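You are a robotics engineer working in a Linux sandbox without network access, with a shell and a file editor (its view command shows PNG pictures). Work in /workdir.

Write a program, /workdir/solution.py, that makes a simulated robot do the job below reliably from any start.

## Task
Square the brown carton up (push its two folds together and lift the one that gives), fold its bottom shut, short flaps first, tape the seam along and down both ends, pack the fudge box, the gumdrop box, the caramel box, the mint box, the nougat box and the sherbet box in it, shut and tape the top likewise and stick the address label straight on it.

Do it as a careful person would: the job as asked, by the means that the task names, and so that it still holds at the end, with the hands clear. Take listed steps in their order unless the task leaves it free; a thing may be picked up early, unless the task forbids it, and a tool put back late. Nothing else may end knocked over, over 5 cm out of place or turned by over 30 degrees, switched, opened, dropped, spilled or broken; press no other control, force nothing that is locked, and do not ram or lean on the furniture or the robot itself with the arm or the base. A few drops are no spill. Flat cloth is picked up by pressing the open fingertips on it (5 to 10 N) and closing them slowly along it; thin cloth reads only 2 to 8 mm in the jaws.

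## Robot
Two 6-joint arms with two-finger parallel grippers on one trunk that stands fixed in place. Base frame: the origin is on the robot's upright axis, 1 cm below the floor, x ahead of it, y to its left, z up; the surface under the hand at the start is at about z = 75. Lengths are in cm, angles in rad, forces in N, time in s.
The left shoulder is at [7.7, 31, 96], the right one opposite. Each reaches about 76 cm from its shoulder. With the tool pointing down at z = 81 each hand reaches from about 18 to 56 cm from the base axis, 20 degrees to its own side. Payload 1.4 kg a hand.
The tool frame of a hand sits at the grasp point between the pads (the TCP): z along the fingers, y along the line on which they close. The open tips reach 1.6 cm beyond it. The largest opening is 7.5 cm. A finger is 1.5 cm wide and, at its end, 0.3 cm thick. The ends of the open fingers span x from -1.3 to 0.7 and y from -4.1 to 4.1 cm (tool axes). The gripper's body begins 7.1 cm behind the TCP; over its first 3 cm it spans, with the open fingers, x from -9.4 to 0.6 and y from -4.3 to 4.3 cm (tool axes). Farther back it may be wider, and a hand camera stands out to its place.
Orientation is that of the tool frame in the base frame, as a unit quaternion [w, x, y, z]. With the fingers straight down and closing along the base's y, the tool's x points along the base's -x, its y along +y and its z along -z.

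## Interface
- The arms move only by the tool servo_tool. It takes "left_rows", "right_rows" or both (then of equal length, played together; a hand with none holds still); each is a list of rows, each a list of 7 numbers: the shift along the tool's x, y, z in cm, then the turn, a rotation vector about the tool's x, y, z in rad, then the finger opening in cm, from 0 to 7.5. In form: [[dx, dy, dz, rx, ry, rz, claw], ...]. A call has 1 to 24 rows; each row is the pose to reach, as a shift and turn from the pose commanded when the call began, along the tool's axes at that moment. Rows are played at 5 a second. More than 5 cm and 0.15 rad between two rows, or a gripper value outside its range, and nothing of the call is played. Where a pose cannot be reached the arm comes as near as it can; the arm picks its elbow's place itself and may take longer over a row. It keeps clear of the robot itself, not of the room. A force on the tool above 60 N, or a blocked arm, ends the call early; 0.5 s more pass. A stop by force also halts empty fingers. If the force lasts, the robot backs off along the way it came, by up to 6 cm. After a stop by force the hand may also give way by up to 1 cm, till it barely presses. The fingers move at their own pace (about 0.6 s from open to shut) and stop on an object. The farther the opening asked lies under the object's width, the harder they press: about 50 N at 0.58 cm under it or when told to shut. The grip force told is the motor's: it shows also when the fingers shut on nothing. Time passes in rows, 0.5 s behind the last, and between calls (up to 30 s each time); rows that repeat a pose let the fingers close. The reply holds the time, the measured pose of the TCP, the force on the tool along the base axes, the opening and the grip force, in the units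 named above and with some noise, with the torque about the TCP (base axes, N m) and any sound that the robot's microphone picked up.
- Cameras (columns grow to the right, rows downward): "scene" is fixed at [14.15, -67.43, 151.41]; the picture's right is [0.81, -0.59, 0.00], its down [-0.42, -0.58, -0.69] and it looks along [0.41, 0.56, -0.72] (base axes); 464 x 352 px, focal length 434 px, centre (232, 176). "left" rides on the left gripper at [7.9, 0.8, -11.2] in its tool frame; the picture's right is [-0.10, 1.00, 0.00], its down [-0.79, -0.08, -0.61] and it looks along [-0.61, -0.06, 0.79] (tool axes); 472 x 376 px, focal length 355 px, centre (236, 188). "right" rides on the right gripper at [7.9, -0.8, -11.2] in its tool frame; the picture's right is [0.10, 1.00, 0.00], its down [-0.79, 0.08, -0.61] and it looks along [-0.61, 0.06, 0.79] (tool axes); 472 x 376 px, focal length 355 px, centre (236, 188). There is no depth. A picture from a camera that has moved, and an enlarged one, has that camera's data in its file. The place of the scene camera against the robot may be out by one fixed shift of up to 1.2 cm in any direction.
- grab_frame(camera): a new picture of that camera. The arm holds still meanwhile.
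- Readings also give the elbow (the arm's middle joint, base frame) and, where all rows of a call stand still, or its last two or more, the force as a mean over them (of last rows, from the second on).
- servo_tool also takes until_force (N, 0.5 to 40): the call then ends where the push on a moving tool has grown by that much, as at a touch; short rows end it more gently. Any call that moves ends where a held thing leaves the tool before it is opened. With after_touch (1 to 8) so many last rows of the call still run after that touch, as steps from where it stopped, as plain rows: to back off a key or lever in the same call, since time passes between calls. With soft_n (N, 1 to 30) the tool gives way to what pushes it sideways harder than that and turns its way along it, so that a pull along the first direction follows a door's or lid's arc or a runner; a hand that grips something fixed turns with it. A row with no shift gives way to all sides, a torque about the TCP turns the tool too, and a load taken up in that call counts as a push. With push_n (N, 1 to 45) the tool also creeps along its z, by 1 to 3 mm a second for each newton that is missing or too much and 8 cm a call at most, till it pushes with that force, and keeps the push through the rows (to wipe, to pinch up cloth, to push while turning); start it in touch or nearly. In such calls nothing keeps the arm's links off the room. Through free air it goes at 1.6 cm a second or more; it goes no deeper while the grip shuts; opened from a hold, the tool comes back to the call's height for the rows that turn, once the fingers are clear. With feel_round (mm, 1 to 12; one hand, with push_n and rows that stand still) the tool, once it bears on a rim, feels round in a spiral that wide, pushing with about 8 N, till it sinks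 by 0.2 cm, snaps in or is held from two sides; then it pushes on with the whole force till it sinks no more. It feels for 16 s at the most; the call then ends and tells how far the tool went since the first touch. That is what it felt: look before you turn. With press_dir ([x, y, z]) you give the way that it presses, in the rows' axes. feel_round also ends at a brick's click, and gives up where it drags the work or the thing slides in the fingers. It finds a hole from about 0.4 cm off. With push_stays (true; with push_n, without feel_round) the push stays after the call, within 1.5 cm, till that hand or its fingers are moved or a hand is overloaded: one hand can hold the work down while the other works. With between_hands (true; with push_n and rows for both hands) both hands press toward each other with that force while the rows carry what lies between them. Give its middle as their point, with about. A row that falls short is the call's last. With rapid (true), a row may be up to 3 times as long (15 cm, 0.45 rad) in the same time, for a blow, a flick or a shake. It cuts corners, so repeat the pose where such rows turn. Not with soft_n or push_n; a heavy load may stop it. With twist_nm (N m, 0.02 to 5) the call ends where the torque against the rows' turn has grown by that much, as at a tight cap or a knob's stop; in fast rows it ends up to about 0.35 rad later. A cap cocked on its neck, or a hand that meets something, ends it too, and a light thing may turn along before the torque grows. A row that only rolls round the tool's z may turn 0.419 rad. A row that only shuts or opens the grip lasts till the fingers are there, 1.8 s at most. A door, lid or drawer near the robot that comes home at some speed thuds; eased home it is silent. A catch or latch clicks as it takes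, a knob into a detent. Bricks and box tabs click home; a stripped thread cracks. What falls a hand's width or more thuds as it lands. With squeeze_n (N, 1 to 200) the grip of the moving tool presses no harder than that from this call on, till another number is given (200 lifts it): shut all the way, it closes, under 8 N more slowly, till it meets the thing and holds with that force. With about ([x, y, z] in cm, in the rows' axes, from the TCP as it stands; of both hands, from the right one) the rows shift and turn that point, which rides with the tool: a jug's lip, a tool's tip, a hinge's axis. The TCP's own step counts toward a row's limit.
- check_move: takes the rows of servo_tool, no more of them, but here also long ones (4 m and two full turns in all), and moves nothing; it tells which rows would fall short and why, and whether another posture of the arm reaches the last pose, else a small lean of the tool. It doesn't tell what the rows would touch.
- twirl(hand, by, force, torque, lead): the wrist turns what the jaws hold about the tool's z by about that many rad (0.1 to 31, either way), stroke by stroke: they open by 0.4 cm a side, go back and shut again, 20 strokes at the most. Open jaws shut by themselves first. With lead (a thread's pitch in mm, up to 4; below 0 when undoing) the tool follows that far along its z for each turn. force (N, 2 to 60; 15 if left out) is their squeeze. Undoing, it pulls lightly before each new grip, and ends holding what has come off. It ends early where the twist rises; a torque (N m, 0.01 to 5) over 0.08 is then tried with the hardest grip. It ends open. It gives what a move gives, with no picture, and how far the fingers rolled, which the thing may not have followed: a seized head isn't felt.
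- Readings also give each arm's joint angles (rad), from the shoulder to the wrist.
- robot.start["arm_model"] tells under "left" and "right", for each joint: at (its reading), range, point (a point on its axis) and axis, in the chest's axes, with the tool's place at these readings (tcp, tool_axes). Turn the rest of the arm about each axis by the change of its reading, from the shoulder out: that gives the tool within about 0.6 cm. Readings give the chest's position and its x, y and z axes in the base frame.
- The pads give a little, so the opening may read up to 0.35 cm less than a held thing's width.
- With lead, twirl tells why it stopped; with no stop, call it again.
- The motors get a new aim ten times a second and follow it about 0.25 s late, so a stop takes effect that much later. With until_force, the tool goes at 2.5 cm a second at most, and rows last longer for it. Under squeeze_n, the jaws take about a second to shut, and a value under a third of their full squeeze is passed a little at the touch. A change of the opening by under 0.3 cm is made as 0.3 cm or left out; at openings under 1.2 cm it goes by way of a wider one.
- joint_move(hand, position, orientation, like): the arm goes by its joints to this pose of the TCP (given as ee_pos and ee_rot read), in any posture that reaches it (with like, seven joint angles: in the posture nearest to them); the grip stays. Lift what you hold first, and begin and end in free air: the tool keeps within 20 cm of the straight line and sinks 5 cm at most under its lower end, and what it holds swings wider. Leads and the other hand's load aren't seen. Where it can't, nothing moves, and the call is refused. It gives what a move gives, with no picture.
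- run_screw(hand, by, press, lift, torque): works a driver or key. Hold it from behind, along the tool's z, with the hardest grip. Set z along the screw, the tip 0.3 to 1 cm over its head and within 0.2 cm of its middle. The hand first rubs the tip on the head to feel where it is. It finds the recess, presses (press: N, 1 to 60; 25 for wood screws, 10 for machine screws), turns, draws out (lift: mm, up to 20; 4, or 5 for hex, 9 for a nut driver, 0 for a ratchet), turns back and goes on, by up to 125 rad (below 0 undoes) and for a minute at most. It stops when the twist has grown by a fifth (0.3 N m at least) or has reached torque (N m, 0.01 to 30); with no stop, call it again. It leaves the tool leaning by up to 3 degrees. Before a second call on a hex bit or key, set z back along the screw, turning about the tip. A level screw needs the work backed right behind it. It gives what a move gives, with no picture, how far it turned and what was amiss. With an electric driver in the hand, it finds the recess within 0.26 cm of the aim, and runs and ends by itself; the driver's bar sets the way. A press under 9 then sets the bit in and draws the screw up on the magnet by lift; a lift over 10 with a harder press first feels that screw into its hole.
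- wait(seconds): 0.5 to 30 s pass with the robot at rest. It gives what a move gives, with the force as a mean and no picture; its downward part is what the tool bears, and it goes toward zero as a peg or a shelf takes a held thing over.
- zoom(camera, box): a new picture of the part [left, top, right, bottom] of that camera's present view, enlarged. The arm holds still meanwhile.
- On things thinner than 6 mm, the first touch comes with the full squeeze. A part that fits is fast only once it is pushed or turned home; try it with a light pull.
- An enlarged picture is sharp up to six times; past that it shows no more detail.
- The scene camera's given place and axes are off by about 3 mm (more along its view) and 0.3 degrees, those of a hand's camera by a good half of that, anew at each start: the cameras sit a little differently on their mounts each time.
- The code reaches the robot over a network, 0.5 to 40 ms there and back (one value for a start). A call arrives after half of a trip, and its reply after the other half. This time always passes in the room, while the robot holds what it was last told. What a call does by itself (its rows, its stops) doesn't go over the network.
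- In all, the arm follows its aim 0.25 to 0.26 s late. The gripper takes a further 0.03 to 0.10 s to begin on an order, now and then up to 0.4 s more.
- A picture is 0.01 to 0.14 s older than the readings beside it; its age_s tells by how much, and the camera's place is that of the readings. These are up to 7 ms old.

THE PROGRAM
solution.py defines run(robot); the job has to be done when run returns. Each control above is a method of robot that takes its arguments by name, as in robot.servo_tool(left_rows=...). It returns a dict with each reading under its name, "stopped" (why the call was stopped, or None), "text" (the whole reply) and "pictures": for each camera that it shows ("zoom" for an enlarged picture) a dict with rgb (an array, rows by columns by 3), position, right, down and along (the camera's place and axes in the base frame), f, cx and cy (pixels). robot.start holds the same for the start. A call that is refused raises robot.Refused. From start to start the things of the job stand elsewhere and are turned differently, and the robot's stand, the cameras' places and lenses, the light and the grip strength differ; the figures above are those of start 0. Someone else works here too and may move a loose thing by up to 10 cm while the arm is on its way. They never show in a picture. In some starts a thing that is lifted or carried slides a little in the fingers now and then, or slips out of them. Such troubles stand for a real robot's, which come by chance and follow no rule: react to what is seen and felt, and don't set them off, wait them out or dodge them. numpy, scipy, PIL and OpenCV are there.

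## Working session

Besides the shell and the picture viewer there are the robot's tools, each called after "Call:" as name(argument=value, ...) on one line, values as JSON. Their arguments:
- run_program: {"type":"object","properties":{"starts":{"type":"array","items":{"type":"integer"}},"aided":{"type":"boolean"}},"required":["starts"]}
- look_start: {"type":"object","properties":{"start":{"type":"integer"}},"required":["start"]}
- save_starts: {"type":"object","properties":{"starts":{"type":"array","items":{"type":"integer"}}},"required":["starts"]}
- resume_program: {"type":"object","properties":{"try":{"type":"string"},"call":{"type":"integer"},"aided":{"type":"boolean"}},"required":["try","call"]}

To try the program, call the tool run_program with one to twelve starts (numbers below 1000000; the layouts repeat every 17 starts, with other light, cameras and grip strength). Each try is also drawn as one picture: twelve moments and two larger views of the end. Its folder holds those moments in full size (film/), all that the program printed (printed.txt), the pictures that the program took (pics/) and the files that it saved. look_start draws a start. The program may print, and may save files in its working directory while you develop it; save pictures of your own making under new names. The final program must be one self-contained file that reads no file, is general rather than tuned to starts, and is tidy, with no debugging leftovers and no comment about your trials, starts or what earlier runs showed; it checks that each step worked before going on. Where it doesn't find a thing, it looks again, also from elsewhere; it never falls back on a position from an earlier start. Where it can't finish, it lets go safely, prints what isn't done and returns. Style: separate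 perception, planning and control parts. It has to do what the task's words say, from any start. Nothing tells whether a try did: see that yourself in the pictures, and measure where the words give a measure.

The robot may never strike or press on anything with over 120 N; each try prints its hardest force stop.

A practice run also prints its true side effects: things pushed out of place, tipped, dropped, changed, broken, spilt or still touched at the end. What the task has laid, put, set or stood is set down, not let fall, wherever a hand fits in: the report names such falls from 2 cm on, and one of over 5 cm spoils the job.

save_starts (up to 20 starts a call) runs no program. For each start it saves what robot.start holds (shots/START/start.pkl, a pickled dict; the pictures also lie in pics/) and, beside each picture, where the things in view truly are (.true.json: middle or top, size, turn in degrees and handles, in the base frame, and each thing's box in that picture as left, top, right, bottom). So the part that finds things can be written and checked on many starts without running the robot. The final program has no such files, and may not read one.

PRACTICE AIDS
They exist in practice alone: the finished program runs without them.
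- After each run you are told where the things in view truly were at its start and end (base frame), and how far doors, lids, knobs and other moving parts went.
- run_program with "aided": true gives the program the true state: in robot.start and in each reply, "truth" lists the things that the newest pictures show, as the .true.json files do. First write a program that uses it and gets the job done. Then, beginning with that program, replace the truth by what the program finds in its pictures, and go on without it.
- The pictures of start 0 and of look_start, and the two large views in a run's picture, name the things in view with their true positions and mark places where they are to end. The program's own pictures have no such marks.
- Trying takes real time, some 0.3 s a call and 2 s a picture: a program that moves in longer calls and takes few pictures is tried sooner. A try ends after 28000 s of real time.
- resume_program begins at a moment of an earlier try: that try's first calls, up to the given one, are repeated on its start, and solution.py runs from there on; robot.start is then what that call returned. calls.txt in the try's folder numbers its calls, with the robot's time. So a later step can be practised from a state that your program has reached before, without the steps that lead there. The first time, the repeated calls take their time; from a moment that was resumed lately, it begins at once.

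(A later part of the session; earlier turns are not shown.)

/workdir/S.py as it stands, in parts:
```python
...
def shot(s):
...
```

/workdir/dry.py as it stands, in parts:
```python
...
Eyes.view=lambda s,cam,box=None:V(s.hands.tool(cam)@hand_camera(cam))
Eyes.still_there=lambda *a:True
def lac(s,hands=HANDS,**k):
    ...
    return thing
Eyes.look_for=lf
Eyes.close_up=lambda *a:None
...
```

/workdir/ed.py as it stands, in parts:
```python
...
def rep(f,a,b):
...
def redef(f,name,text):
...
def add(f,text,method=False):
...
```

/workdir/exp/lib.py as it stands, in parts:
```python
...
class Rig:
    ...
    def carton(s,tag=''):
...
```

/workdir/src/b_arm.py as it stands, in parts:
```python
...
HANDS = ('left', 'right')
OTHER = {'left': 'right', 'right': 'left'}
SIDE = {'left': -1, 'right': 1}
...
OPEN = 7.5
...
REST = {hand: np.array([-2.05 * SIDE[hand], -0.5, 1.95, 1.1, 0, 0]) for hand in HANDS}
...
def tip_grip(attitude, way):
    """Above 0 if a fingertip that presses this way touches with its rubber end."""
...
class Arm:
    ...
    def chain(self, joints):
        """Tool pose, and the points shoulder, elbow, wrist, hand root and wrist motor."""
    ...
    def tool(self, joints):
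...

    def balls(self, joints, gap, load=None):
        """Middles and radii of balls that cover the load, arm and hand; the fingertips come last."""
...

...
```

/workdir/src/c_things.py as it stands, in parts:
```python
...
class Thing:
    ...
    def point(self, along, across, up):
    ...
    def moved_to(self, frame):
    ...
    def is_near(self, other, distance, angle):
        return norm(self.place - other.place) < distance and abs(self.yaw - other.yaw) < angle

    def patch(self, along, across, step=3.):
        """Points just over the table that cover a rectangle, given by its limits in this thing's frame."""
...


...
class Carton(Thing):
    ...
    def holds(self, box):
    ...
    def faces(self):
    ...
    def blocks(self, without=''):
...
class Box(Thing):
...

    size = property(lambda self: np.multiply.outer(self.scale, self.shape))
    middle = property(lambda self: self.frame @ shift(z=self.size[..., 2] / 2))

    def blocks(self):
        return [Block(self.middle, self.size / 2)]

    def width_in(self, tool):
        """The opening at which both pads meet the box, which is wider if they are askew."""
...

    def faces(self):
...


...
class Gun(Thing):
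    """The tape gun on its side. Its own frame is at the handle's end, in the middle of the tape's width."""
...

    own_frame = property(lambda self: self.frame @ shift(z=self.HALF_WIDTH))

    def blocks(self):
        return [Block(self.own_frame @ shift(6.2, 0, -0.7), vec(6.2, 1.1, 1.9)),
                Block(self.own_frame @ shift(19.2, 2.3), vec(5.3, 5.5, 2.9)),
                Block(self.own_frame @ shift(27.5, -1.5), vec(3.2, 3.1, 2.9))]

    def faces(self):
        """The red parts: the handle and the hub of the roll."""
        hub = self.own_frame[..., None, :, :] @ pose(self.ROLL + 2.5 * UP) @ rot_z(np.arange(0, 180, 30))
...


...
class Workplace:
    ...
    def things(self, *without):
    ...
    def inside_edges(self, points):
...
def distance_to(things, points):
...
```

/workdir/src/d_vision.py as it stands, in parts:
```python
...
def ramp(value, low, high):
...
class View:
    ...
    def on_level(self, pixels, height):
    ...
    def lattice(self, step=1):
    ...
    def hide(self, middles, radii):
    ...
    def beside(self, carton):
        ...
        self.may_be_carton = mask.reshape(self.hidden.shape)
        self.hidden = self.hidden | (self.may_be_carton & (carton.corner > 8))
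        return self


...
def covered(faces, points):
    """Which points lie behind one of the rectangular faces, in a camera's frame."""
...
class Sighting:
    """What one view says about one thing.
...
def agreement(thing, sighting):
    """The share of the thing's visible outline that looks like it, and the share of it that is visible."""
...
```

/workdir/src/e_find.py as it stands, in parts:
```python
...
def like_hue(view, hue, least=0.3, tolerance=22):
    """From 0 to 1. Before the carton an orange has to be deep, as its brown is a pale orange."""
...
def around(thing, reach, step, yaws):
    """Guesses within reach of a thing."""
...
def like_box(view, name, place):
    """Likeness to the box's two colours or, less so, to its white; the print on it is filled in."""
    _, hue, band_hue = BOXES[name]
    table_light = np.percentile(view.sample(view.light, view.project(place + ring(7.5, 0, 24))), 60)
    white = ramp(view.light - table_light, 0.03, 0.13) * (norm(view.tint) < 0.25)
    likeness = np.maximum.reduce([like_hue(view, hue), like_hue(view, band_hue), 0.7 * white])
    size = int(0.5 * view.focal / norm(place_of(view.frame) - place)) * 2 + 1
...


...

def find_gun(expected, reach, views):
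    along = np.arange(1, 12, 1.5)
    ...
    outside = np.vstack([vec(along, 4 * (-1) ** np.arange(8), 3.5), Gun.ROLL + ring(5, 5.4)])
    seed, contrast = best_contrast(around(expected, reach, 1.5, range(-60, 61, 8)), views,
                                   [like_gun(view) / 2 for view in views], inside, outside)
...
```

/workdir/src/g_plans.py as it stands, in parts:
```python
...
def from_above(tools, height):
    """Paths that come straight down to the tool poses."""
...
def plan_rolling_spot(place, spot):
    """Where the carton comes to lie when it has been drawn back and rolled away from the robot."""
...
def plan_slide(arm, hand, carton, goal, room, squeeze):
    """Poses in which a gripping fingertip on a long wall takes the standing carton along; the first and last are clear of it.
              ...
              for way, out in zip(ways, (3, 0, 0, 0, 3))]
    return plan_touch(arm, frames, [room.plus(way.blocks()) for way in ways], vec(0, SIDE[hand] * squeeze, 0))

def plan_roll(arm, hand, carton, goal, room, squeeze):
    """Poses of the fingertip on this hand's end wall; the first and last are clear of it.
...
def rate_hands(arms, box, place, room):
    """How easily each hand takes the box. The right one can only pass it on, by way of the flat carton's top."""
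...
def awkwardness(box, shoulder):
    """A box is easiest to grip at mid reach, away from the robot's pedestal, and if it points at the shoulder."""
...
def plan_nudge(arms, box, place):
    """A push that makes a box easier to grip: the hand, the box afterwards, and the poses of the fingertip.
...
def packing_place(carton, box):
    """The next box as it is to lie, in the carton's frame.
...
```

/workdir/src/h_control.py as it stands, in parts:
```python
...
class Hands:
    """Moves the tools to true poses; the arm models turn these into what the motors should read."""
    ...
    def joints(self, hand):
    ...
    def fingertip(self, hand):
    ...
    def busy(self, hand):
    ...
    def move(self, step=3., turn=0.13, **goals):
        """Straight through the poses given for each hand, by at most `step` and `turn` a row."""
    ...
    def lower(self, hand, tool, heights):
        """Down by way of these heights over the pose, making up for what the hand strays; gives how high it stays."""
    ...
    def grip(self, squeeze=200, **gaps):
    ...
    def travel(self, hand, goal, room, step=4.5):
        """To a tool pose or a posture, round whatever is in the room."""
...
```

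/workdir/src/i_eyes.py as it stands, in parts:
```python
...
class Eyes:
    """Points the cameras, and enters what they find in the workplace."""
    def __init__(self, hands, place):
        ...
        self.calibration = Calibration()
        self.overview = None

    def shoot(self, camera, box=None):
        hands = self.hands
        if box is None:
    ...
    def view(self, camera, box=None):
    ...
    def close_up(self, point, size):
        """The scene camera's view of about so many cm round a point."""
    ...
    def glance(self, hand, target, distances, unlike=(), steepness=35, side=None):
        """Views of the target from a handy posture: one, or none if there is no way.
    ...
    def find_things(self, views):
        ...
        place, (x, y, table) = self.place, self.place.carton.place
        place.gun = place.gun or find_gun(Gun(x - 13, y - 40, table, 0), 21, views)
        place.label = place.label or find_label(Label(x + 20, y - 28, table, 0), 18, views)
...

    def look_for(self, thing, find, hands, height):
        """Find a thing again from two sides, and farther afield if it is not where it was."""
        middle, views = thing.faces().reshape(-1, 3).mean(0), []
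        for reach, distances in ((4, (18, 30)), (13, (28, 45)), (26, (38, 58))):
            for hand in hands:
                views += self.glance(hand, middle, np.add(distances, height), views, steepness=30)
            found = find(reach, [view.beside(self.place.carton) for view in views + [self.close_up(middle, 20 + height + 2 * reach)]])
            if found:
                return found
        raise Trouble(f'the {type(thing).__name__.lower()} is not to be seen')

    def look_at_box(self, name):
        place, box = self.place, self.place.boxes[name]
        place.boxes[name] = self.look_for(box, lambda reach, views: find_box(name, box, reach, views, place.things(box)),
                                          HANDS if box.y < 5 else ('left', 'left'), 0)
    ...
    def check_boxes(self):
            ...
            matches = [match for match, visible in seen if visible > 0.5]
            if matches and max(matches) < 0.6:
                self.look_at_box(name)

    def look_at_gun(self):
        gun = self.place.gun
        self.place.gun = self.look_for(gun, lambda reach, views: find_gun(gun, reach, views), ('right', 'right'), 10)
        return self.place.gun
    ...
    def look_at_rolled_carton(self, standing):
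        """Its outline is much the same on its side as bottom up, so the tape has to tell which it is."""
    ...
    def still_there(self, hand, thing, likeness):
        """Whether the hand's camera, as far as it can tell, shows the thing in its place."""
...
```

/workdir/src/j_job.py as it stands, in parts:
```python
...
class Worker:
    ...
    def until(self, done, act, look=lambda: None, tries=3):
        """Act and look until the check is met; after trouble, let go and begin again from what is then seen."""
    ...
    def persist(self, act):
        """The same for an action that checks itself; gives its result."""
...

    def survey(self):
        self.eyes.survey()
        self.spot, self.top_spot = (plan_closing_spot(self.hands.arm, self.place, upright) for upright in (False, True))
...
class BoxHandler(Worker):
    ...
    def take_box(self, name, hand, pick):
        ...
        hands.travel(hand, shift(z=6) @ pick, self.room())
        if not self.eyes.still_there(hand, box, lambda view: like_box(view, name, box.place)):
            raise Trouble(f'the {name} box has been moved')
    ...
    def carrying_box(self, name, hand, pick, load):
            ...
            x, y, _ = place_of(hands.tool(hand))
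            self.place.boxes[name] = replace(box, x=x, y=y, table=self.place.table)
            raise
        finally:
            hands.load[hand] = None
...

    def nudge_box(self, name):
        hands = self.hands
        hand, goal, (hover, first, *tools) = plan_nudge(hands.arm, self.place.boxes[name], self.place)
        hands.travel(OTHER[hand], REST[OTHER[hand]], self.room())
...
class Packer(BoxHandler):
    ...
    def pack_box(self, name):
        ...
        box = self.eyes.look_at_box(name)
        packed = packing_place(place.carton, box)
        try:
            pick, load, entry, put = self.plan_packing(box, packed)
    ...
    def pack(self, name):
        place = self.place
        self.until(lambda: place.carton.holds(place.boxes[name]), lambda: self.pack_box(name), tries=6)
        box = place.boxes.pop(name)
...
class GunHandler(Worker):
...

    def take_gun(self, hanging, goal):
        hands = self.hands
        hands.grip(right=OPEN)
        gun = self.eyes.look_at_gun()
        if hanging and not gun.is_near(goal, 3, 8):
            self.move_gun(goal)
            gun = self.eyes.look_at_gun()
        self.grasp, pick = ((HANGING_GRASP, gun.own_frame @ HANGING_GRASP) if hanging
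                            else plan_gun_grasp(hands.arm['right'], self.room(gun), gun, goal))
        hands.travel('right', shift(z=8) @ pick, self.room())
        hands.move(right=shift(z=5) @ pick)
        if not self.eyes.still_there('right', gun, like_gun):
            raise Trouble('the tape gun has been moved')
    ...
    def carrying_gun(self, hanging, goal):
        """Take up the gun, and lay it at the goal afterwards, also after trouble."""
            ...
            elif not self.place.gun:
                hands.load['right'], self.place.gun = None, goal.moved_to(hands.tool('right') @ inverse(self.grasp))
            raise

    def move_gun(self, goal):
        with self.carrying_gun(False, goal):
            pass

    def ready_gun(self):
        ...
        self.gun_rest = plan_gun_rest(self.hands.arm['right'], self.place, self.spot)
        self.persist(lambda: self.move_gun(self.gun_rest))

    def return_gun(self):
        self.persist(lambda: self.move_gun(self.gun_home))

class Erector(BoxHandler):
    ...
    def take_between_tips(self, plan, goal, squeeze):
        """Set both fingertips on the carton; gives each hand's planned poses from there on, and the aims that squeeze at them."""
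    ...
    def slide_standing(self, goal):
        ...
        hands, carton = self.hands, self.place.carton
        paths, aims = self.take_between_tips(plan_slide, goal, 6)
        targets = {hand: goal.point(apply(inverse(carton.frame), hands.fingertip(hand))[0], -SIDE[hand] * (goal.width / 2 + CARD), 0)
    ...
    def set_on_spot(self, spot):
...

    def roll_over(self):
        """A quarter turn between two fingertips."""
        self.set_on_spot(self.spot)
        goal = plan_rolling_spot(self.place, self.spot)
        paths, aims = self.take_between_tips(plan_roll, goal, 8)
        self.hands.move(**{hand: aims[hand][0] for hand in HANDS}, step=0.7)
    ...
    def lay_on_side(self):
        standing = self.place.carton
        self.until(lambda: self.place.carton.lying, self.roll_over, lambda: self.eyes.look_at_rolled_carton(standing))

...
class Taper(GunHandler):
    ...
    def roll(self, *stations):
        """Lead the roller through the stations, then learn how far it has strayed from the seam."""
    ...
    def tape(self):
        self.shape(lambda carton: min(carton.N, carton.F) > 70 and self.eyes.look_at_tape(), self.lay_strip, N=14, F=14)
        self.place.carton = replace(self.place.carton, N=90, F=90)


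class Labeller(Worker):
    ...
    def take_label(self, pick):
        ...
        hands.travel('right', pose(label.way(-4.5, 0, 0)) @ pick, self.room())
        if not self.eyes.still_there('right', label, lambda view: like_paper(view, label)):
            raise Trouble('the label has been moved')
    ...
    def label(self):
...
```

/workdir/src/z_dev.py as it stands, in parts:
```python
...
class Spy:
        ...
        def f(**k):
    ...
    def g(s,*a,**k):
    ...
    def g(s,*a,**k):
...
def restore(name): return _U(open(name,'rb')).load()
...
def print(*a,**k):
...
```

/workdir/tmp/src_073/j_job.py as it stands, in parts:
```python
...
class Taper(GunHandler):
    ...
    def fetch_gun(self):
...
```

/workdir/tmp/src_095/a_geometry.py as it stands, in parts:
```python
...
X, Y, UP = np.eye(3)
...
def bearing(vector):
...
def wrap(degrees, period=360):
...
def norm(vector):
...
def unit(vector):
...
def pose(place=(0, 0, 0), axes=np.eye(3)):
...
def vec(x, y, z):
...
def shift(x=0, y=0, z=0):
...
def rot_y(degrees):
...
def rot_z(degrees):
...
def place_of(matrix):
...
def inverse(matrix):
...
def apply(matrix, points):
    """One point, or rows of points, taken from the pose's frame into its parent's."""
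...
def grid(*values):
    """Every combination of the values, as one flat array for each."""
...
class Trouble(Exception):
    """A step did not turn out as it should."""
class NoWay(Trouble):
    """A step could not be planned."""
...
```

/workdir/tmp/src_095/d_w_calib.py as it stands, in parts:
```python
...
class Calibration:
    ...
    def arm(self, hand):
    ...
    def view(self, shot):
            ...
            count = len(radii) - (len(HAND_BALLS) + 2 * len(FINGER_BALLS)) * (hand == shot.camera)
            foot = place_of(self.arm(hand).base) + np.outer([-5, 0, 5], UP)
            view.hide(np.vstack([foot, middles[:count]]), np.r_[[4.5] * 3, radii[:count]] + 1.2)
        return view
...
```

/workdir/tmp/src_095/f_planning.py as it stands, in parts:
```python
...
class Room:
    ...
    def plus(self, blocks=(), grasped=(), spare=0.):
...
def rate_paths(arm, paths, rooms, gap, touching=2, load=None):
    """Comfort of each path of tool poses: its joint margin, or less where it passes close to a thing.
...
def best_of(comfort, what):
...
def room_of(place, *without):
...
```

```bash
cd /workdir && export PYTHONPATH=$PYTHONPATH:. OMP_NUM_THREADS=1 OPENBLAS_NUM_THREADS=1; cat > tmp/gl.py <<'E'
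from S import *
import S,sys,glob
for r in sys.argv[1:]:
    last=None
    J=restore(sorted(glob.glob(f'runs/{r}/mark1.pkl'))[0])[0]; print(r,'home',J.gun_home.place[:2].round(),round(J.gun_home.yaw),'rest',J.gun_rest.place[:2].round(),round(J.gun_rest.yaw),'label',J.place.label.place[:2].round(),[(e.place[:2].round(),round(e.yaw)) for e in J.place.edges])
    for p in sorted(glob.glob(f'runs/{r}/look*.pkl')):
        d=restore(p)
        if d['name']!='look_at_gun': continue
        t=d['truth'].get('red tape gun'); g=d['r']
        s=(g and (g.place[:2].round().tolist(),round(g.yaw)), t and (np.round(t['centre']).tolist(),t['yaw']+90,t['tilt']))
        if not last or s[1]!=last[1]: print('  ',p[-8:-4],*s)
        last=s
E
python3 tmp/gl.py 094_start6 100_start108 100_start111; sed -n '/^#6/,/^#7/p' runs/100_start108/log.txt | cut -c1-130 | grep -v "^      " | head -40
```

```text
094_start6 home [ 23. -52.] 8 rest [ 22. -60.] 24 label [ 64. -36.] [(array([52., 56.]), 90), (array([ 52., -76.]), -92), (array([ 20., -12.]), 178)]
   0066 ([23.0, -52.0], 8) ([38.0, -49.0, 77.0], 98.0, 0)
   0441 ([22.0, -60.0], 27) ([35.0, -52.0, 77.0], 114.0, 0)
   0507 ([23.0, -55.0], 5) ([38.0, -52.0, 77.0], 92.0, 0)
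   0527 ([22.0, -60.0], 26) ([35.0, -52.0, 77.0], 114.0, 0)
100_start108 home [ 24. -53.] 10 rest [ 22. -60.] 24 label [ 64. -36.] [(array([52., 53.]), 94), (array([ 52., -76.]), -90), (array([ 20., -12.]), 178)]
   0065 ([24.0, -53.0], 10) ([38.0, -49.0, 77.0], 98.0, 0)
   0397 ([22.0, -60.0], 24) ([35.0, -52.0, 77.0], 113.0, 0)
   0830 ([66.0, -63.0], 116) ([57.0, -50.0, 77.0], 204.0, 0)
100_start111 home [ 46. -67.] 19 rest [ 36. -68.] 36 label [ 70. -37.] [(array([57., 49.]), 94), (array([ 57., -82.]), -86), (array([ 29., -17.]), -176)]
   0083 ([46.0, -67.0], 19) ([60.0, -60.0, 76.0], 106.0, 0)
   0434 ([36.0, -68.0], 38) ([48.0, -57.0, 76.0], 127.0, 0)
   0805 ([36.0, -68.0], 38) ([48.0, -57.0, 76.0], 126.0, 0)
   0953 ([50.0, -80.0], 61) ([57.0, -65.0, 76.0], 149.0, 0)
#6 fold the long  @390 6s
   400 . take_gun:10 | r tip 22.2 -45.3 5.4 lag 0.3 -0.3 0.0 F -1 -1 1 g7.5/0
   402 . take_gun:13 | r tip 22.4 -45.6 0.6 lag 0.4 -0.2 -0.1 F -2 2 2 g7.5/0
   404 . take_gun:17 | r tip 22.4 -45.5 10.5 lag 1.1 0.8 1.5 F 1 0 -6 g2.2/54
   407 start gun centre [ 0.2 -0.1 -0.5] handle [ 6.2  0.1 -0.6] roller [18.4 -0.  -5.7]  T(40.5,-5.8,-37) t0 c88 bb53 fb52 rb94
   410 . hold_down:5 | l tip -5.9 -0.2 25.1 lag -0.1 0.2 0.2 F 1 2 2 g7.5/0
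   411 . hold_down:8 | l tip -6.2 0.1 18.8 lag -5.3 0.8 -5.3 F 0 -0 19 g7.4/0
   420 . lift_off:4 | l tip -5.8 -0.1 19.1 lag -0.3 0.2 -0.4 F -0 1 -0 g7.5/0
   421 . draw_back:4 | l tip -6.3 -0.1 23.0 lag 0.0 0.0 0.1 F 3 -0 0 g7.5/0
   422 half gun centre [-0.2  0.  -0.4] handle [ 5.8  0.1 -0.4] roller [1.7 0.1 1. ]  T(40.5,-5.8,-37) t0 c88 bb90 fb90 lb96 rb94
   425 . hold_down:5 | l tip -7.9 6.9 22.1 lag -0.1 -0.1 0.2 F 0 -1 1 g0.0/40
   426 . hold_down:8 | l tip -8.4 7.0 18.5 lag -1.6 2.6 -7.5 F -0 1 20 g0.0/40
   [435] heard: snap
   438 . lift_off:4 | l tip -7.9 6.9 19.0 lag -0.3 0.1 -0.5 F -1 1 -1 g0.0/40
   439 . draw_back:4 | l tip -8.2 7.7 22.7 lag -0.1 0.1 0.2 F -0 -1 -2 g0.0/40
   440 end gun centre [ 0.1  0.5 -0.1] handle [ 6.1  0.6 -0.1] roller [-17.6   0.3   7.2]  T(41.4,-5.7,-33) t0 c88 bb90 fb90 lb96 
   [443] stopped in row 11 (right hand): the held thing left the tool; the commanded pose is now the measured one
   444 . let_go:6 | l tip -54.6 34.2 33.8 lag -0.3 -0.0 0.0 F -1 1 2 g0.0/40
   445 . draw_back:4 | l tip -53.8 31.8 39.0 lag -0.3 -0.2 0.2 F -1 -1 -3 g0.0/40
Trying again: a move was cut short (stopped in row 11 (right hand): the held thing left the tool; the commanded pose is now the me
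   447 . let_go:6 | l tip -53.5 32.1 38.9 lag -0.3 -0.2 0.2 F 0 1 -1 g0.0/40
   448 . draw_back:4 | l tip -52.9 30.5 42.7 lag -0.2 -0.3 0.2 F -1 -1 -3 g0.0/40
   449 . let_go:6 | r tip 28.0 -32.0 25.0 lag 0.0 -0.1 0.0 F -1 0 -1 g0.0/42
   450 . draw_back:4 | r tip 26.1 -32.7 30.4 lag 0.0 0.0 0.2 F -1 -0 -3 g0.0/42
   450 sync left [-0.4 -0.1  0.2]
   453 sync right [ 0.  -0.   0.2]
  457 see(41.5,-5.8,-34) c88 N90 R95 F77 L97 | T(41.4,-5.7,-33) t0 c88 bb90 fb90 lb96 rb94
   tape [nan nan nan 46. 45. 43. 38. 31. 23. 61. 61. 73. 67. 65.]
#7 tape the botto @462 4s
```

```bash
cd /workdir && sed -n '/^#16/,$p' runs/100_start114/log.txt | cut -c1-190 | head -22; echo; sed -n '/^#7/,$p' runs/100_start106/log.txt | cut -c1-190 | head -24;  sed -n '/^#16/,$p' runs/100_start105/log.txt | cut -c1-190 | head -7
```

```text
#16 pack the sherb @665 2s
   670 . take_between_tips:11 | l tip -0.3 8.9 6.5 lag 0.3 -0.0 0.3 F 3 4 -3 g0.0/38 | r tip -0.3 -9.5 6.0 lag 0.3 0.6 0.8 F -1 -4 1 g0.0/40
   671 . slide_standing:6 | l tip 8.3 -1.1 7.1 lag -0.8 -2.8 -0.2 F -1 7 1 g0.0/40 | r tip 6.1 -18.9 6.7 lag 0.5 0.7 0.9 F -1 -3 -3 g0.0/39
   672 . slide_standing:9 | l tip -0.5 8.9 6.8 lag -0.2 -2.9 0.1 F 3 11 -3 g0.0/39 | r tip -0.1 -8.9 6.8 lag 0.3 0.9 0.9 F 2 -5 -2 g0.0/39
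   673 . slide_standing:10 | l tip -0.4 11.3 6.9 lag 0.1 0.2 -0.1 F -4 -4 1 g0.0/39 | r tip -0.5 -12.1 6.6 lag 0.1 0.1 0.2 F 0 0 -0 g0.0/39
  678 see(38.9,-1.9,-37) c88 N-2 L-13 | T(39.2,-2.1,-37) t0 c88 lt-16
   681 . take_between_tips:11 | l tip 0.0 9.3 6.8 lag -0.0 -0.4 0.0 F 1 4 -2 g0.0/40 | r tip 0.0 -9.0 6.7 lag -0.0 0.1 0.1 F -1 -3 1 g0.0/39
   682 . slide_standing:6 | l tip 7.8 8.9 7.2 lag -0.4 -2.6 -0.3 F -4 2 2 g0.0/40 | r tip 7.3 -9.0 6.5 lag 0.7 1.1 1.1 F -3 -7 0 g0.0/39
   683 . slide_standing:9 | l tip 0.1 8.9 7.2 lag -0.4 -2.7 -0.2 F -4 3 2 g0.0/40 | r tip -0.0 -8.9 6.4 lag 0.8 1.3 1.2 F -2 -8 0 g0.0/39
   684 . slide_standing:10 | l tip 0.1 11.7 6.8 lag 0.1 0.1 -0.0 F -2 -4 1 g0.0/40 | r tip -0.0 -11.9 6.5 lag 0.1 0.1 0.3 F 1 1 -2 g0.0/40
  689 see(39.0,-2.1,-36) c88 L-13 | T(39.2,-2.1,-37) t0 c88 lt-16
   692 . take_between_tips:11 | l tip -0.1 9.3 7.0 lag 0.1 -0.5 -0.1 F 2 4 -1 g0.0/40 | r tip -0.2 -9.0 6.6 lag 0.2 0.1 0.2 F -1 -4 1 g0.0/39
   693 . slide_standing:6 | l tip 7.7 8.9 7.0 lag -0.4 -2.5 -0.1 F -5 4 2 g0.0/39 | r tip 7.0 -9.1 6.5 lag 0.7 1.0 0.9 F -1 -9 2 g0.0/39
   694 . slide_standing:9 | l tip 0.1 9.0 7.1 lag -0.5 -2.7 -0.2 F 0 7 -0 g0.0/39 | r tip 0.1 -8.9 6.6 lag 0.3 1.1 0.8 F -0 -10 1 g0.0/39
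   695 . slide_standing:10 | l tip -0.1 11.6 6.7 lag 0.2 0.1 0.1 F -4 -3 1 g0.0/40 | r tip -0.2 -11.7 6.6 lag 0.0 0.0 0.2 F 1 2 -2 g0.0/39
  700 see(38.8,-1.8,-37) c88 L-13 | T(39.2,-2.0,-37) t0 c88 lt-16
FAILED fold the short top flaps 700 Trouble('it did not work in several tries') until:2181 < shape:2186 < set_on_spot:2630 < fold_short_top_flaps:2765 < run:3157
   701 end T(39.2,-2.0,-37) t0 c88 lt-16

#7 tape the botto @447 4s
   452 . take_between_tips:11 | l tip 0.1 9.1 15.2 lag -0.1 -0.2 0.1 F 2 2 0 g0.0/39 | r tip 0.0 -9.0 15.4 lag -0.0 0.1 -0.1 F -1 -2 1 g0.0/43
   453 . slide_standing:6 | l tip 0.6 7.4 15.1 lag -1.3 -2.6 0.9 F -5 3 0 g0.0/38 | r tip -3.0 -9.9 15.2 lag 0.5 0.7 0.7 F 2 -5 -0 g0.0/44
   454 . slide_standing:9 | l tip 0.0 8.8 15.1 lag -0.7 -2.8 0.9 F -6 2 -1 g0.0/38 | r tip 0.0 -8.9 15.3 lag 0.4 0.8 0.6 F 2 -5 0 g0.0/44
   455 . slide_standing:10 | l tip 0.1 11.9 15.2 lag 0.1 0.1 0.1 F -3 -3 -0 g0.0/38 | r tip -0.3 -11.8 15.0 lag 0.1 -0.0 0.2 F 1 1 -1 g0.0/44
  460 see(42.4,-6.4,-38) c89 N90 R99 F90 L94 | T(42.3,-6.6,-38) t0 c88 bb90 fb90 lb95 rb96
   463 . take_between_tips:11 | l tip -13.1 -4.0 13.8 lag 0.1 0.0 0.2 F -2 1 0 g0.0/38 | r tip 13.1 -4.0 13.7 lag -0.1 0.0 0.3 F 3 -0 -0 g0.0/44
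   464 . roll_over:5 | l tip -12.6 -3.9 14.4 lag 2.5 -0.3 3.8 F -7 0 0 g0.0/38 | r tip 12.4 -4.2 13.6 lag -3.2 -0.0 0.9 F 8 -0 -0 g0.0/44
   467 . roll_over:6 | l tip -8.8 18.1 12.8 lag 1.0 -0.5 0.5 F -8 -1 -0 g0.0/38 | r tip 14.3 8.3 12.1 lag -4.5 0.9 0.5 F 2 -5 2 g0.0/44
   468 . roll_over:8 | l tip -15.3 4.3 12.0 lag -0.1 0.3 0.3 F 0 0 0 g0.0/38 | r tip 15.4 4.4 12.0 lag -0.0 0.1 0.2 F -3 -4 2 g0.0/44
  473 see(53.8,3.5,-60) c89  | T(53.3,2.7,-61) t0 c88 lb95 rb96
  483 see(53.3,3.0,-60) c87 N90 R90 F90 L90 | T(53.3,2.7,-61) t0 c88 bb90 fb90 lb95 rb96
Trying again: there is no way to put a fingertip there
   484 . let_go:6 | l tip -16.8 -3.7 31.5 lag 0.0 0.1 0.1 F -0 1 0 g0.0/39
   485 . draw_back:4 | l tip -20.1 -2.9 36.3 lag -0.1 0.1 0.1 F 0 -2 -2 g0.0/38
   486 . let_go:6 | r tip -5.1 -17.7 35.7 lag -0.1 0.1 0.4 F -0 0 1 g0.0/44
   487 . draw_back:4 | r tip -4.8 -18.5 38.5 lag 0.1 -0.1 0.0 F -0 -4 -4 g0.0/43
  492 see(53.3,3.0,-60) c87 N90 R90 F90 L90 | T(53.3,2.7,-61) t0 c88 bb90 fb90 lb95 rb96
Trying again: there is no way to put a fingertip there
   493 . let_go:6 | l tip -16.0 -2.5 32.0 lag -0.1 -0.0 0.2 F -1 -2 -1 g0.0/38
   494 . draw_back:4 | l tip -17.5 -1.9 34.3 lag -0.0 -0.0 0.2 F -1 -5 -3 g0.0/38
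   495 . let_go:6 | r tip -4.9 -18.2 35.9 lag -0.1 -0.0 0.2 F -0 -1 -0 g0.0/44
   496 . draw_back:4 | r tip -4.5 -18.3 39.7 lag 0.0 -0.7 -0.1 F 0 3 4 g0.0/44
  501 see(53.3,3.0,-60) c88 N90 R90 F90 L90 | T(53.3,2.7,-61) t0 c88 bb90 fb90 lb95 rb96
#16 pack the sherb @643 2s
   648 . take_between_tips:11 | l tip -0.1 9.0 6.4 lag 0.1 -0.1 0.4 F 2 4 -2 g0.0/42 | r tip -0.1 -8.8 6.5 lag 0.1 0.0 0.3 F -1 -4 2 g0.0/41
   650 . slide_standing:6 | l tip 9.0 -4.7 6.4 lag -0.7 -2.9 0.9 F -7 4 2 g0.0/41 | r tip 6.5 -21.9 6.7 lag 0.6 0.6 0.6 F -1 -3 -2 g0.0/41
   651 . slide_standing:9 | l tip -0.0 8.7 6.3 lag -0.2 -2.8 1.0 F -6 2 -0 g0.0/41 | r tip 0.1 -8.7 6.7 lag 0.3 0.7 0.6 F 1 -4 -1 g0.0/40
   652 . slide_standing:10 | l tip 0.5 12.1 6.5 lag 0.2 -0.1 0.2 F -5 -4 1 g0.0/41 | r tip -0.5 -12.0 6.6 lag 0.2 0.2 0.2 F 1 2 -1 g0.0/41
  657 see(43.5,-9.8,-36) c90 N-8 L-15 | T(43.4,-9.6,-36) t0 c88 bt-7 ft-2 lt-16
   660 . take_between_tips:11 | l tip 0.0 9.1 6.5 lag -0.0 -0.3 0.3 F 3 3 -2 g0.0/41 | r tip -0.2 -9.0 6.8 lag 0.2 0.2 -0.1 F 1 -1 1 g0.0/41
```

```bash
cd /workdir && export PYTHONPATH=$PYTHONPATH:. OMP_NUM_THREADS=1 OPENBLAS_NUM_THREADS=1; cp -r src tmp/src_107; cat > tmp/e1.py <<'E'
from ed import *
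# arm mask
rep('b_','''    def balls(self, joints, gap, load=None):''','''    def casing(self, joints):
        """Points on parts that come near nothing but may hide things: the arm's foot, and the crook of its forearm."""
        shoulder, elbow, wrist, *_ = self.chain(joints)[1]
        outward = unit(np.cross(wrist - elbow, np.cross(elbow - shoulder, wrist - elbow)))
        return np.vstack([place_of(self.base) + np.outer([-5, 0, 5], UP),
                          elbow + np.outer([0.05, 0.25, 0.45], wrist - elbow) + np.outer([5.5, 4.5, 3.3], outward)])

    def balls(self, joints, gap, load=None):''')
rep('d_w','''            foot = place_of(self.arm(hand).base) + np.outer([-5, 0, 5], UP)
            view.hide(np.vstack([foot, middles[:count]]), np.r_[[4.5] * 3, radii[:count]] + 1.2)''','''            casing = self.arm(hand).casing(shot.joints[hand])
            view.hide(np.vstack([casing, middles[:count]]), np.r_[[4.3] * len(casing), radii[:count]] + 1.2)''')
rep('d_v','''        self.hidden = self.hidden | (self.may_be_carton & (carton.corner > 8))''','''        if carton.corner > 8:
            ground = apply(inverse(self.frame), self.on_level(self.lattice().reshape(-1, 2), carton.table + 1))
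            self.hidden = self.hidden | (cv2.dilate(covered(seen, ground).reshape(self.hidden.shape).astype(np.uint8), np.ones((9, 9))) > 0)''')
rep('e_','''    white = ramp(view.light - table_light, 0.03, 0.13) * (norm(view.tint) < 0.25)
    likeness = np.maximum.reduce([like_hue(view, hue), like_hue(view, band_hue), 0.7 * white])''','''    white = np.maximum(0.7 * ramp(view.light - table_light, 0.03, 0.13), 0.5 * (view.light > 5.48)) * (norm(view.tint) < 0.25)
    likeness = np.maximum.reduce([like_hue(view, hue), like_hue(view, band_hue), white])''')
rep('e_','''"""Likeness to the box's two colours or, less so, to its white; the print on it is filled in."""''','''"""Likeness to the box's two colours or, less so, to its white; the print on it is filled in. Glare tells nothing."""''')
rep('e_','''def find_gun(expected, reach, views):''','''def find_gun(expected, reach, turn, views):''')
rep('e_','''around(expected, reach, 1.5, range(-60, 61, 8))''','''around(expected, reach, 1.5, range(-turn, turn + 1, 8))''')
rep('i_','''find_gun(Gun(x - 13, y - 40, table, 0), 21, views)''','''find_gun(Gun(x - 13, y - 40, table, 0), 21, 60, views)''')
rep('i_','''lambda reach, views: find_gun(gun, reach, views), ('right', 'right'), 10)''','''lambda reach, views: find_gun(gun, 1.4 * reach, 60 if reach < 10 else 180, views),
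                                       ('right', 'right'), 10)''')
rep('i_','''        self.overview = None
''','''        self.overview = None
        self.doubted = []       # things as they were believed to lie when a picture spoke against it
        self.fallen = []        # things as they are guessed to lie after they slipped out of a hand
''')
redef('i_','look_for','''    def look_for(self, thing, find, hands, height):
        """Find a thing again from two sides. If it is not where it was, search farther afield, with idle arms out of the way."""
        middle, views = thing.faces().reshape(-1, 3).mean(0), []
        for reach, distances in ((4, (18, 30)), (13, (28, 45)), (26, (38, 58)))[thing in self.fallen:]:
            for hand in HANDS:
                if reach > 10 and hand not in hands and not self.hands.busy(hand):
                    self.hands.travel(hand, REST[hand], room_of(self.place))
            for hand in hands:
                views += self.glance(hand, middle, np.add(distances, height), views, steepness=30)
            found = find(reach, [view.beside(self.place.carton) for view in views + [self.close_up(middle, 20 + height + 2 * reach)]])
            if found:
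                return found
        raise Trouble(f'the {type(thing).__name__.lower()} is not to be seen')
''')
rep('i_','''            if matches and max(matches) < 0.6:
                self.look_at_box(name)''','''            if box in self.fallen or max(matches, default=1) < 0.6:
                with contextlib.suppress(Trouble):
                    self.look_at_box(name)''')
redef('i_','still_there','''    def still_there(self, view, thing, likeness):
        """Whether the view, as far as it can tell, shows the thing in its place. A doubt that a search did not bear out is dropped."""
        match, visible = agreement(thing, Sighting(view, likeness(view)))
        if match > 0.6 or visible < 0.2 or any(norm(thing.place - other.place) < 1 for other in self.doubted):
            return True
        self.doubted.append(thing)
        return False
''')
rep('j_',"still_there(hand, box,","still_there(self.eyes.view(hand), box,")
rep('j_',"still_there('right', gun,","still_there(self.eyes.view('right'), gun,")
rep('j_',"still_there('right', label,","still_there(self.eyes.close_up(place_of(label.face), 30), label,")
rep('c_',"abs(self.yaw - other.yaw) < angle","abs(wrap(self.yaw - other.yaw)) < angle")
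# pushes on boxes and on the gun
rep('c_','''    def patch(self, along, across, step=3.):''','''    def ground(self):
        """Points just over the table under the corners and sides of its blocks."""
        points = np.vstack([apply(block.frame, block.half * vec(*grid([-1, 0, 1], [-1, 0, 1]), 0)) for block in self.blocks()])
        return vec(points[:, 0], points[:, 1], self.table + 1.5)

    def pushed(self, spot, far):
        """The thing after a push along x of a frame that is given in its own. Unless that aims at its footing, it turns."""
        middle, radius = self.footing
        ahead, beside, _ = apply(inverse(spot), middle) + 1e-4
        lever = beside + radius ** 2 / beside
        pivot = spot @ shift(ahead, lever)
        return self.moved_to(self.frame @ pivot @ rot_z(np.degrees(far / lever)) @ inverse(pivot))

    def patch(self, along, across, step=3.):''')
rep('c_','''    middle = property(lambda self: self.frame @ shift(z=self.size[..., 2] / 2))
''','''    middle = property(lambda self: self.frame @ shift(z=self.size[..., 2] / 2))
    footing = property(lambda self: (np.zeros(3), self.size[0] / 2))     # middle and radius of where it rubs on the table
''')
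rep('c_','''    def width_in(self, tool):''','''    def push_spots(self):
        """In the middle of each side, and near the ends of the long ones."""
        length, width, height = self.size
        side, depth, end = np.transpose([(0, length, 0), (180, length, 0), *itertools.product((90, 270), [width], (-1, 0, 1))])
        return rot_z(side) @ shift(-depth / 2 - 0.5, end * (length / 2 - 1), max(1, height - 1.6))

    def width_in(self, tool):''')
rep('c_','''    own_frame = property(lambda self: self.frame @ shift(z=self.HALF_WIDTH))
''','''    own_frame = property(lambda self: self.frame @ shift(z=self.HALF_WIDTH))
    footing = WEIGHT_AT, 6

    def push_spots(self):
        """On both sides of the handle, and round the roll."""
        along, side = grid([1.5, 5.5, 9.5], [90, 270])
        return np.concatenate([shift(along) @ rot_z(side) @ shift(-1.6, 0, 2),
                               pose(self.ROLL) @ rot_z(np.r_[50:100:15, 195:350:15]) @ shift(-5.9, 0, 3.5)])
''')
redef('g_','pushed','')
redef('g_','plan_nudge','''def plan_nudge(arms, thing, place, lengths, merit):
    """The push that leaves a thing with the most merit: the hand, the thing afterwards, and the poses of the fingertip.

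    The first pose is above the thing, and so is the last.
    """
    room, others, options = room_of(place, thing), place.things(thing), []
    inside = lambda stage: place.inside_edges(apply(stage.frame, stage.footing[0]))
    space = min(0.8, distance_to(others, thing.ground()).min() - 0.1)
    for spot, far in itertools.product(thing.push_spots(), lengths):
        way = [thing.pushed(spot, part * far) for part in np.linspace(0, 1, 4)]
        if distance_to(others, np.vstack([stage.ground() for stage in way])).min() > space and inside(way[-1]) > min(4, inside(thing)):
            options.append((merit(way[-1]), spot, way))
    for _, spot, way in sorted(options, key=lambda option: -option[0]):
        stages = [thing, thing, *way, way[-1]]
        frames = np.array([stage.frame for stage in stages]) @ spot @ shift([-1.5, -1.5, 0, 0, 0, 0, -1.5], 0, [4.5, 0, 0, 0, 0, 0, 4.5])
        for hand in HANDS:
            with contextlib.suppress(NoWay):
                return hand, way[-1], plan_touch(arms[hand], frames, [room.plus(stage.blocks()) for stage in stages], 0.5 * X, tip_lead)
    raise NoWay(f'there is no way to push the {type(thing).__name__.lower()} within reach')


def plan_box_nudge(arms, box, place):
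    room, shoulder = room_of(place, box), place_of(arms['left'].base)
    return plan_nudge(arms, box, place, (3, 5, 7.5),
                      lambda goal: max(rate_hands(arms, goal, place, room).values()) - 0.02 * awkwardness(goal, shoulder))


def plan_gun_nudge(arms, place, rest):
    """It is easiest to grip if its handle is at mid reach and points at the shoulder."""
    room, shoulder = room_of(place, place.gun), place_of(arms['right'].base)

    def merit(goal):
        away = (goal.point(10, 0, 0) - shoulder)[:2]
        return (rate_gun_grasps(arms['right'], room, goal, rest)[-1].max(initial=-2)
                - 0.03 * abs(norm(away) - 36) - 0.004 * abs(wrap(goal.yaw - bearing(away) - 30)))

    return plan_nudge(arms, place.gun, place, (4, 8, 13), merit)
''')
redef('g_','plan_gun_grasp','''def rate_gun_grasps(arm, room, gun, *goals):
    """Plain grasps from above, the poses that take them, and how well each reaches the gun and its goals.

    If need be the hand comes askew, and the closing fingers turn the gun.
    """
    pitch, skew = grid(np.arange(5, 51, 5), np.arange(-30, 31, 10))
    grasps = shift(10, 0, -0.8) @ rot_y(180 - pitch)
    picks = gun.own_frame @ shift(10) @ rot_z(skew) @ shift(-10) @ grasps
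    comfort = np.min([rate_paths(arm, from_above(tools, 11), room, OPEN)
                      for tools in (picks, *(goal.own_frame @ grasps for goal in goals))], 0)
    return grasps, picks, comfort - 0.008 * pitch - 0.03 * np.abs(skew)


def plan_gun_grasp(arm, room, gun, *goals):
    grasps, picks, comfort = rate_gun_grasps(arm, room, gun, *goals)
    index = best_of(comfort, 'take hold of the tape gun')
    return grasps[index], picks[index]
''')
redef('j_','nudge_box','''    def nudge_box(self, name):
        self.place.boxes[name] = self.nudge(*plan_box_nudge(self.hands.arm, self.place.boxes[name], self.place))
''')
rep('j_','''    def survey(self):
        self.eyes.survey()''','''    def nudge(self, hand, goal, tools):
        """Push a thing to its goal, as planned; gives that goal."""
        hands = self.hands
        hands.travel(OTHER[hand], REST[OTHER[hand]], self.room())
        hands.grip(**{hand: 0})
        hands.travel(hand, tools[0], self.room())
        hands.lower(hand, tools[1], [2.5, 0])
        hands.move(**{hand: tools[2:]}, step=0.8)
        return goal

    def survey(self):
        self.eyes.survey()''')
rep('j_','''            self.place.boxes[name] = replace(box, x=x, y=y, table=self.place.table)
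''','''            self.place.boxes[name] = replace(box, x=x, y=y, table=self.place.table)
            self.eyes.fallen.append(self.place.boxes[name])
''')
rep('j_','''    def take_gun(self, hanging, goal):
        hands = self.hands
        hands.grip(right=OPEN)
        gun = self.eyes.look_at_gun()
        if hanging and not gun.is_near(goal, 3, 8):
            self.move_gun(goal)
            gun = self.eyes.look_at_gun()
''','''    def nudge_gun(self, goal):
        self.place.gun = self.nudge(*plan_gun_nudge(self.hands.arm, self.place, goal))

    def take_gun(self, hanging, goal):
        hands, place = self.hands, self.place
        hands.grip(right=OPEN)
        self.eyes.look_at_gun()
        if not hanging:
            self.until(lambda: np.isfinite(rate_gun_grasps(hands.arm['right'], self.room(place.gun), place.gun, goal)[-1]).any(),
                       lambda: self.nudge_gun(goal), self.eyes.look_at_gun)
        elif not place.gun.is_near(goal, 3, 8):
            self.put_gun(goal)
            self.eyes.look_at_gun()
        gun = place.gun
        hands.grip(right=OPEN)
''')
rep('j_','''goal.moved_to(hands.tool('right') @ inverse(self.grasp))
''','''goal.moved_to(hands.tool('right') @ inverse(self.grasp))
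                self.eyes.fallen.append(self.place.gun)
''')
rep('j_','''    def move_gun(self, goal):
        with self.carrying_gun(False, goal):
            pass
''','''    def put_gun(self, goal):
        """Lay the gun at the goal, unless that is where it was last laid."""
        def attempt():
            with self.carrying_gun(False, goal):
                pass

        self.until(lambda: self.place.gun is goal, attempt)
''')
rep('j_',"self.persist(lambda: self.move_gun(self.gun_rest))","self.put_gun(self.gun_rest)")
rep('j_',"self.persist(lambda: self.move_gun(self.gun_home))","self.put_gun(self.gun_home)")
rep('j_','''        self.place.carton = replace(self.place.carton, N=90, F=90)
''','''        self.place.carton = replace(self.place.carton, N=90, F=90)
        self.put_gun(self.gun_rest)
''')
# sliding and rolling
rep('j_',"self.take_between_tips(plan_slide, goal, 6)","self.take_between_tips(plan_slide, goal, 9 if carton.contents else 6)")
rep('j_','''    def roll_over(self):
        """A quarter turn between two fingertips."""
        self.set_on_spot(self.spot)
        goal = plan_rolling_spot(self.place, self.spot)
        paths, aims = self.take_between_tips(plan_roll, goal, 8)''','''    def roll_over(self, squeeze):
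        """A quarter turn between two fingertips."""
        with contextlib.suppress(Trouble):
            self.set_on_spot(self.spot)
        goal = plan_rolling_spot(self.place, self.spot)
        paths, aims = self.take_between_tips(plan_roll, goal, squeeze)''')
rep('j_','''        standing = self.place.carton
        self.until(lambda: self.place.carton.lying, self.roll_over, lambda: self.eyes.look_at_rolled_carton(standing))''','''        standing, squeezes = self.place.carton, iter((8, 11, 12))
        self.until(lambda: self.place.carton.lying, lambda: self.roll_over(next(squeezes)), lambda: self.eyes.look_at_rolled_carton(standing))''')
E
python3 tmp/e1.py && ./build && cat > tmp/t3.py <<'E'
from dry import *
def ang(tool,way):
    e,s,z=unit(way)@tool[:3,:3]; return 'edge %.2f side %.2f end %.2f q %.2f'%(e,s,z,tip_grip(tool,way))
for r,m in (('100_start114',16),('100_start105',16),('100_start112',16),('100_start118',16)):
    J=restore(f'runs/{r}/mark{m}.pkl')[0]; c=J.place.carton
    for sq in (6,9):
      for h in HANDS:
        try: p=plan_slide(J.hands.arm[h],h,c,J.top_spot,J.room(c),sq); print(r,sq,h,ang(p[1],c.way(0,SIDE[h],0)))
        except NoWay: print(r,sq,h,'noway')
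for r in ('100_start106','100_start105','100_start114'):
    J=restore(f'runs/{r}/mark7.pkl')[0]; c=J.place.carton.moved_to(J.spot.frame); g=plan_rolling_spot(J.place,J.spot)
    for sq in (8,11):
      for h in HANDS:
        try: p=plan_roll(J.hands.arm[h],h,c,g,J.room(J.place.carton),sq); print(r,sq,h,ang(p[1],c.way(-SIDE[h],0,0)))
        except NoWay: print(r,sq,h,'noway')
J=restore('runs/100_start106/fail.pkl'); c=J.place.carton; g=plan_rolling_spot(J.place,J.spot)
for h in HANDS:
    try: p=plan_roll(J.hands.arm[h],h,c,g,J.room(c),11); print(h,ang(p[1],c.way(-SIDE[h],0,0)))
    except NoWay: print(h,'noway')
for r in ('100_start108','100_start111'):
    J=restore(f'runs/{r}/fail.pkl'); P=J.place; goal=J.gun_rest if '108' in r else J.gun_home
    for i in range(5):
        cf=rate_gun_grasps(J.hands.arm['right'],J.room(P.gun),P.gun,goal)[-1].max(); print(r,f(P.gun),cf)
        if np.isfinite(cf): break
        t=time.time(); h,P.gun,T=plan_gun_nudge(J.hands.arm,P,goal); print(h,time.time()-t)
E
python3 tmp/t3.py
```

```text
100_start114 6 left edge 0.51 side 0.35 end 0.79 q 0.11
100_start114 6 right edge -0.12 side 0.33 end 0.94 q 0.54
100_start114 9 left edge 0.51 side 0.35 end 0.79 q 0.11
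100_start114 9 right edge -0.12 side 0.33 end 0.94 q 0.54
100_start105 6 left edge 0.12 side -0.64 end 0.76 q 0.27
100_start105 6 right edge -0.07 side 0.48 end 0.87 q 0.45
100_start105 9 left edge 0.12 side -0.64 end 0.76 q 0.27
100_start105 9 right edge -0.07 side 0.48 end 0.87 q 0.45
100_start112 6 left edge 0.42 side -0.53 end 0.74 q 0.12
100_start112 6 right edge -0.02 side 0.31 end 0.95 q 0.65
100_start112 9 left edge 0.12 side -0.64 end 0.76 q 0.27
100_start112 9 right edge -0.02 side 0.31 end 0.95 q 0.65
100_start118 6 left edge 0.24 side -0.58 end 0.78 q 0.25
100_start118 6 right edge -0.02 side -0.47 end 0.88 q 0.47
100_start118 9 left edge 0.37 side -0.53 end 0.76 q 0.18
100_start118 9 right edge -0.02 side -0.47 end 0.88 q 0.47
100_start106 8 left edge -0.03 side -0.61 end 0.79 q 0.32
100_start106 8 right edge 0.91 side 0.03 end 0.41 q -0.43
100_start106 11 left edge -0.03 side -0.61 end 0.79 q 0.32
100_start106 11 right edge 0.91 side 0.03 end 0.41 q -0.43
100_start105 8 left edge 0.03 side -0.61 end 0.79 q 0.32
100_start105 8 right edge 0.90 side 0.18 end 0.39 q -0.43
100_start105 11 left edge 0.03 side -0.61 end 0.79 q 0.32
100_start105 11 right edge 0.90 side 0.18 end 0.39 q -0.43
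100_start114 8 left edge 0.01 side -0.69 end 0.73 q 0.24
100_start114 8 right edge 0.90 side 0.18 end 0.39 q -0.43
100_start114 11 left edge 0.01 side -0.69 end 0.73 q 0.24
100_start114 11 right edge 0.90 side 0.18 end 0.39 q -0.43
left edge -0.03 side -0.61 end 0.79 q 0.32
right edge 0.91 side 0.03 end 0.41 q -0.43
100_start108 (66,-63,116) -inf
right 0.36260080337524414
100_start108 (53,-64,116) -0.8226359568348613
100_start111 (50,-80,61) -inf
right 0.7187678813934326
100_start111 (53,-67,29) -0.9165016276645623
```

```bash
cd /workdir && export PYTHONPATH=$PYTHONPATH:. OMP_NUM_THREADS=1 OPENBLAS_NUM_THREADS=1; cat > tmp/e1.py <<'E'
from ed import *
rep('g_','''    return plan_touch(arm, frames, [room.plus(way.blocks()) for way in ways], vec(0, SIDE[hand] * squeeze, 0))''','''    rooms, force = [room.plus(way.blocks()) for way in ways], vec(0, SIDE[hand] * squeeze, 0)
    with contextlib.suppress(NoWay):
        return plan_touch(arm, frames, rooms, force, least=0.2)
    return plan_touch(arm, frames, rooms, force)''')
rep('j_','''    def nudge_gun(self, goal):
        self.place.gun = self.nudge(*plan_gun_nudge(self.hands.arm, self.place, goal))
''','''    def fetch_gun(self, goal):
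        """Push the gun about until it can be taken to the goal."""
        arms, place, limits = self.hands.arm, self.place, iter((-0.6, -0.6, -1, -np.inf))

        def attempt():
            place.gun = self.nudge(*plan_gun_nudge(arms, place, goal))

        self.until(lambda: rate_gun_grasps(arms['right'], self.room(place.gun), place.gun, goal)[-1].max() > next(limits),
                   attempt, self.eyes.look_at_gun)
''')
rep('j_','''            self.until(lambda: np.isfinite(rate_gun_grasps(hands.arm['right'], self.room(place.gun), place.gun, goal)[-1]).any(),
                       lambda: self.nudge_gun(goal), self.eyes.look_at_gun)
''','''            self.fetch_gun(goal)
''')
rep('j_','''        self.until(lambda: place.carton.holds(place.boxes[name]), lambda: self.pack_box(name), tries=6)''','''        self.until(lambda: place.carton.holds(place.boxes[name]) and place.boxes[name] not in self.eyes.fallen,
                   lambda: self.pack_box(name), tries=8)''')
rep('j_','''        packed = packing_place(place.carton, box)
        try:''','''        if place.carton.holds(box):
            return
        packed = packing_place(place.carton, box)
        try:''')
E
python3 tmp/e1.py && ./build && cat > tmp/t3.py <<'E'
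from dry import *
seen={}
for m in sorted(glob.glob('runs/09[4-9]*/mark1.pkl')+glob.glob('runs/100*/mark1.pkl')):
    n=int(m.split('start')[1].split('/')[0])%17
    J=restore(m)[0]; P=J.place; a=J.hands.arm['right']; R=J.room(P.gun)
    seen[n]=(round(rate_gun_grasps(a,R,J.gun_home,J.gun_rest)[-1].max(),2),round(rate_gun_grasps(a,R,J.gun_rest,J.gun_home)[-1].max(),2))
print({k:tuple(map(float,v)) for k,v in sorted(seen.items())})
E
python3 tmp/t3.py; cat >> tmp/dry_more.py <<'E'
def _gg(s,h,w): s.grip(**{h:w}); return True
Hands.grip_gently=_gg
E
python3 dry.py | cut -c1-260
```

```text
{0: (0.31, 0.31), 1: (0.31, 0.31), 2: (0.31, 0.31), 3: (0.31, 0.31), 4: (0.31, 0.31), 5: (0.31, 0.31), 6: (0.31, 0.31), 7: (0.31, 0.31), 8: (0.31, 0.31), 9: (-0.18, -0.18), 10: (0.27, 0.27), 11: (0.31, 0.31), 12: (0.29, 0.29), 13: (0.31, 0.31), 14: (0.23, 0.23), 15: (0.31, 0.31), 16: (0.31, 0.31)}
0 (45,-16,-48) 21s real
1 (45,-12,-44) 22s real
2 (40,-5,-41) 21s real
3 (42,-6,-40) 20s real
4 (42,-6,-41) 22s real
5 (42,-6,-42) 23s real
6 (42,-6,-40) 22s real
7 (42,-6,-40) 21s real
8 (42,-6,-40) 25s real
9 (45,-8,-41) 23s real
10 (43,-12,-44) 24s real
11 (41,-6,-42) 24s real
12 (42,-6,-40) 25s real
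13 (42,-6,-40) 22s real
14 (44,-11,-42) 19s real
15 (41,-6,-42) 19s real
16 (43,-6,-39) 20s real
```

```bash
cd /workdir && echo '{"split":["roll_over"]}' > dev.json
```

```text
(no output)
```

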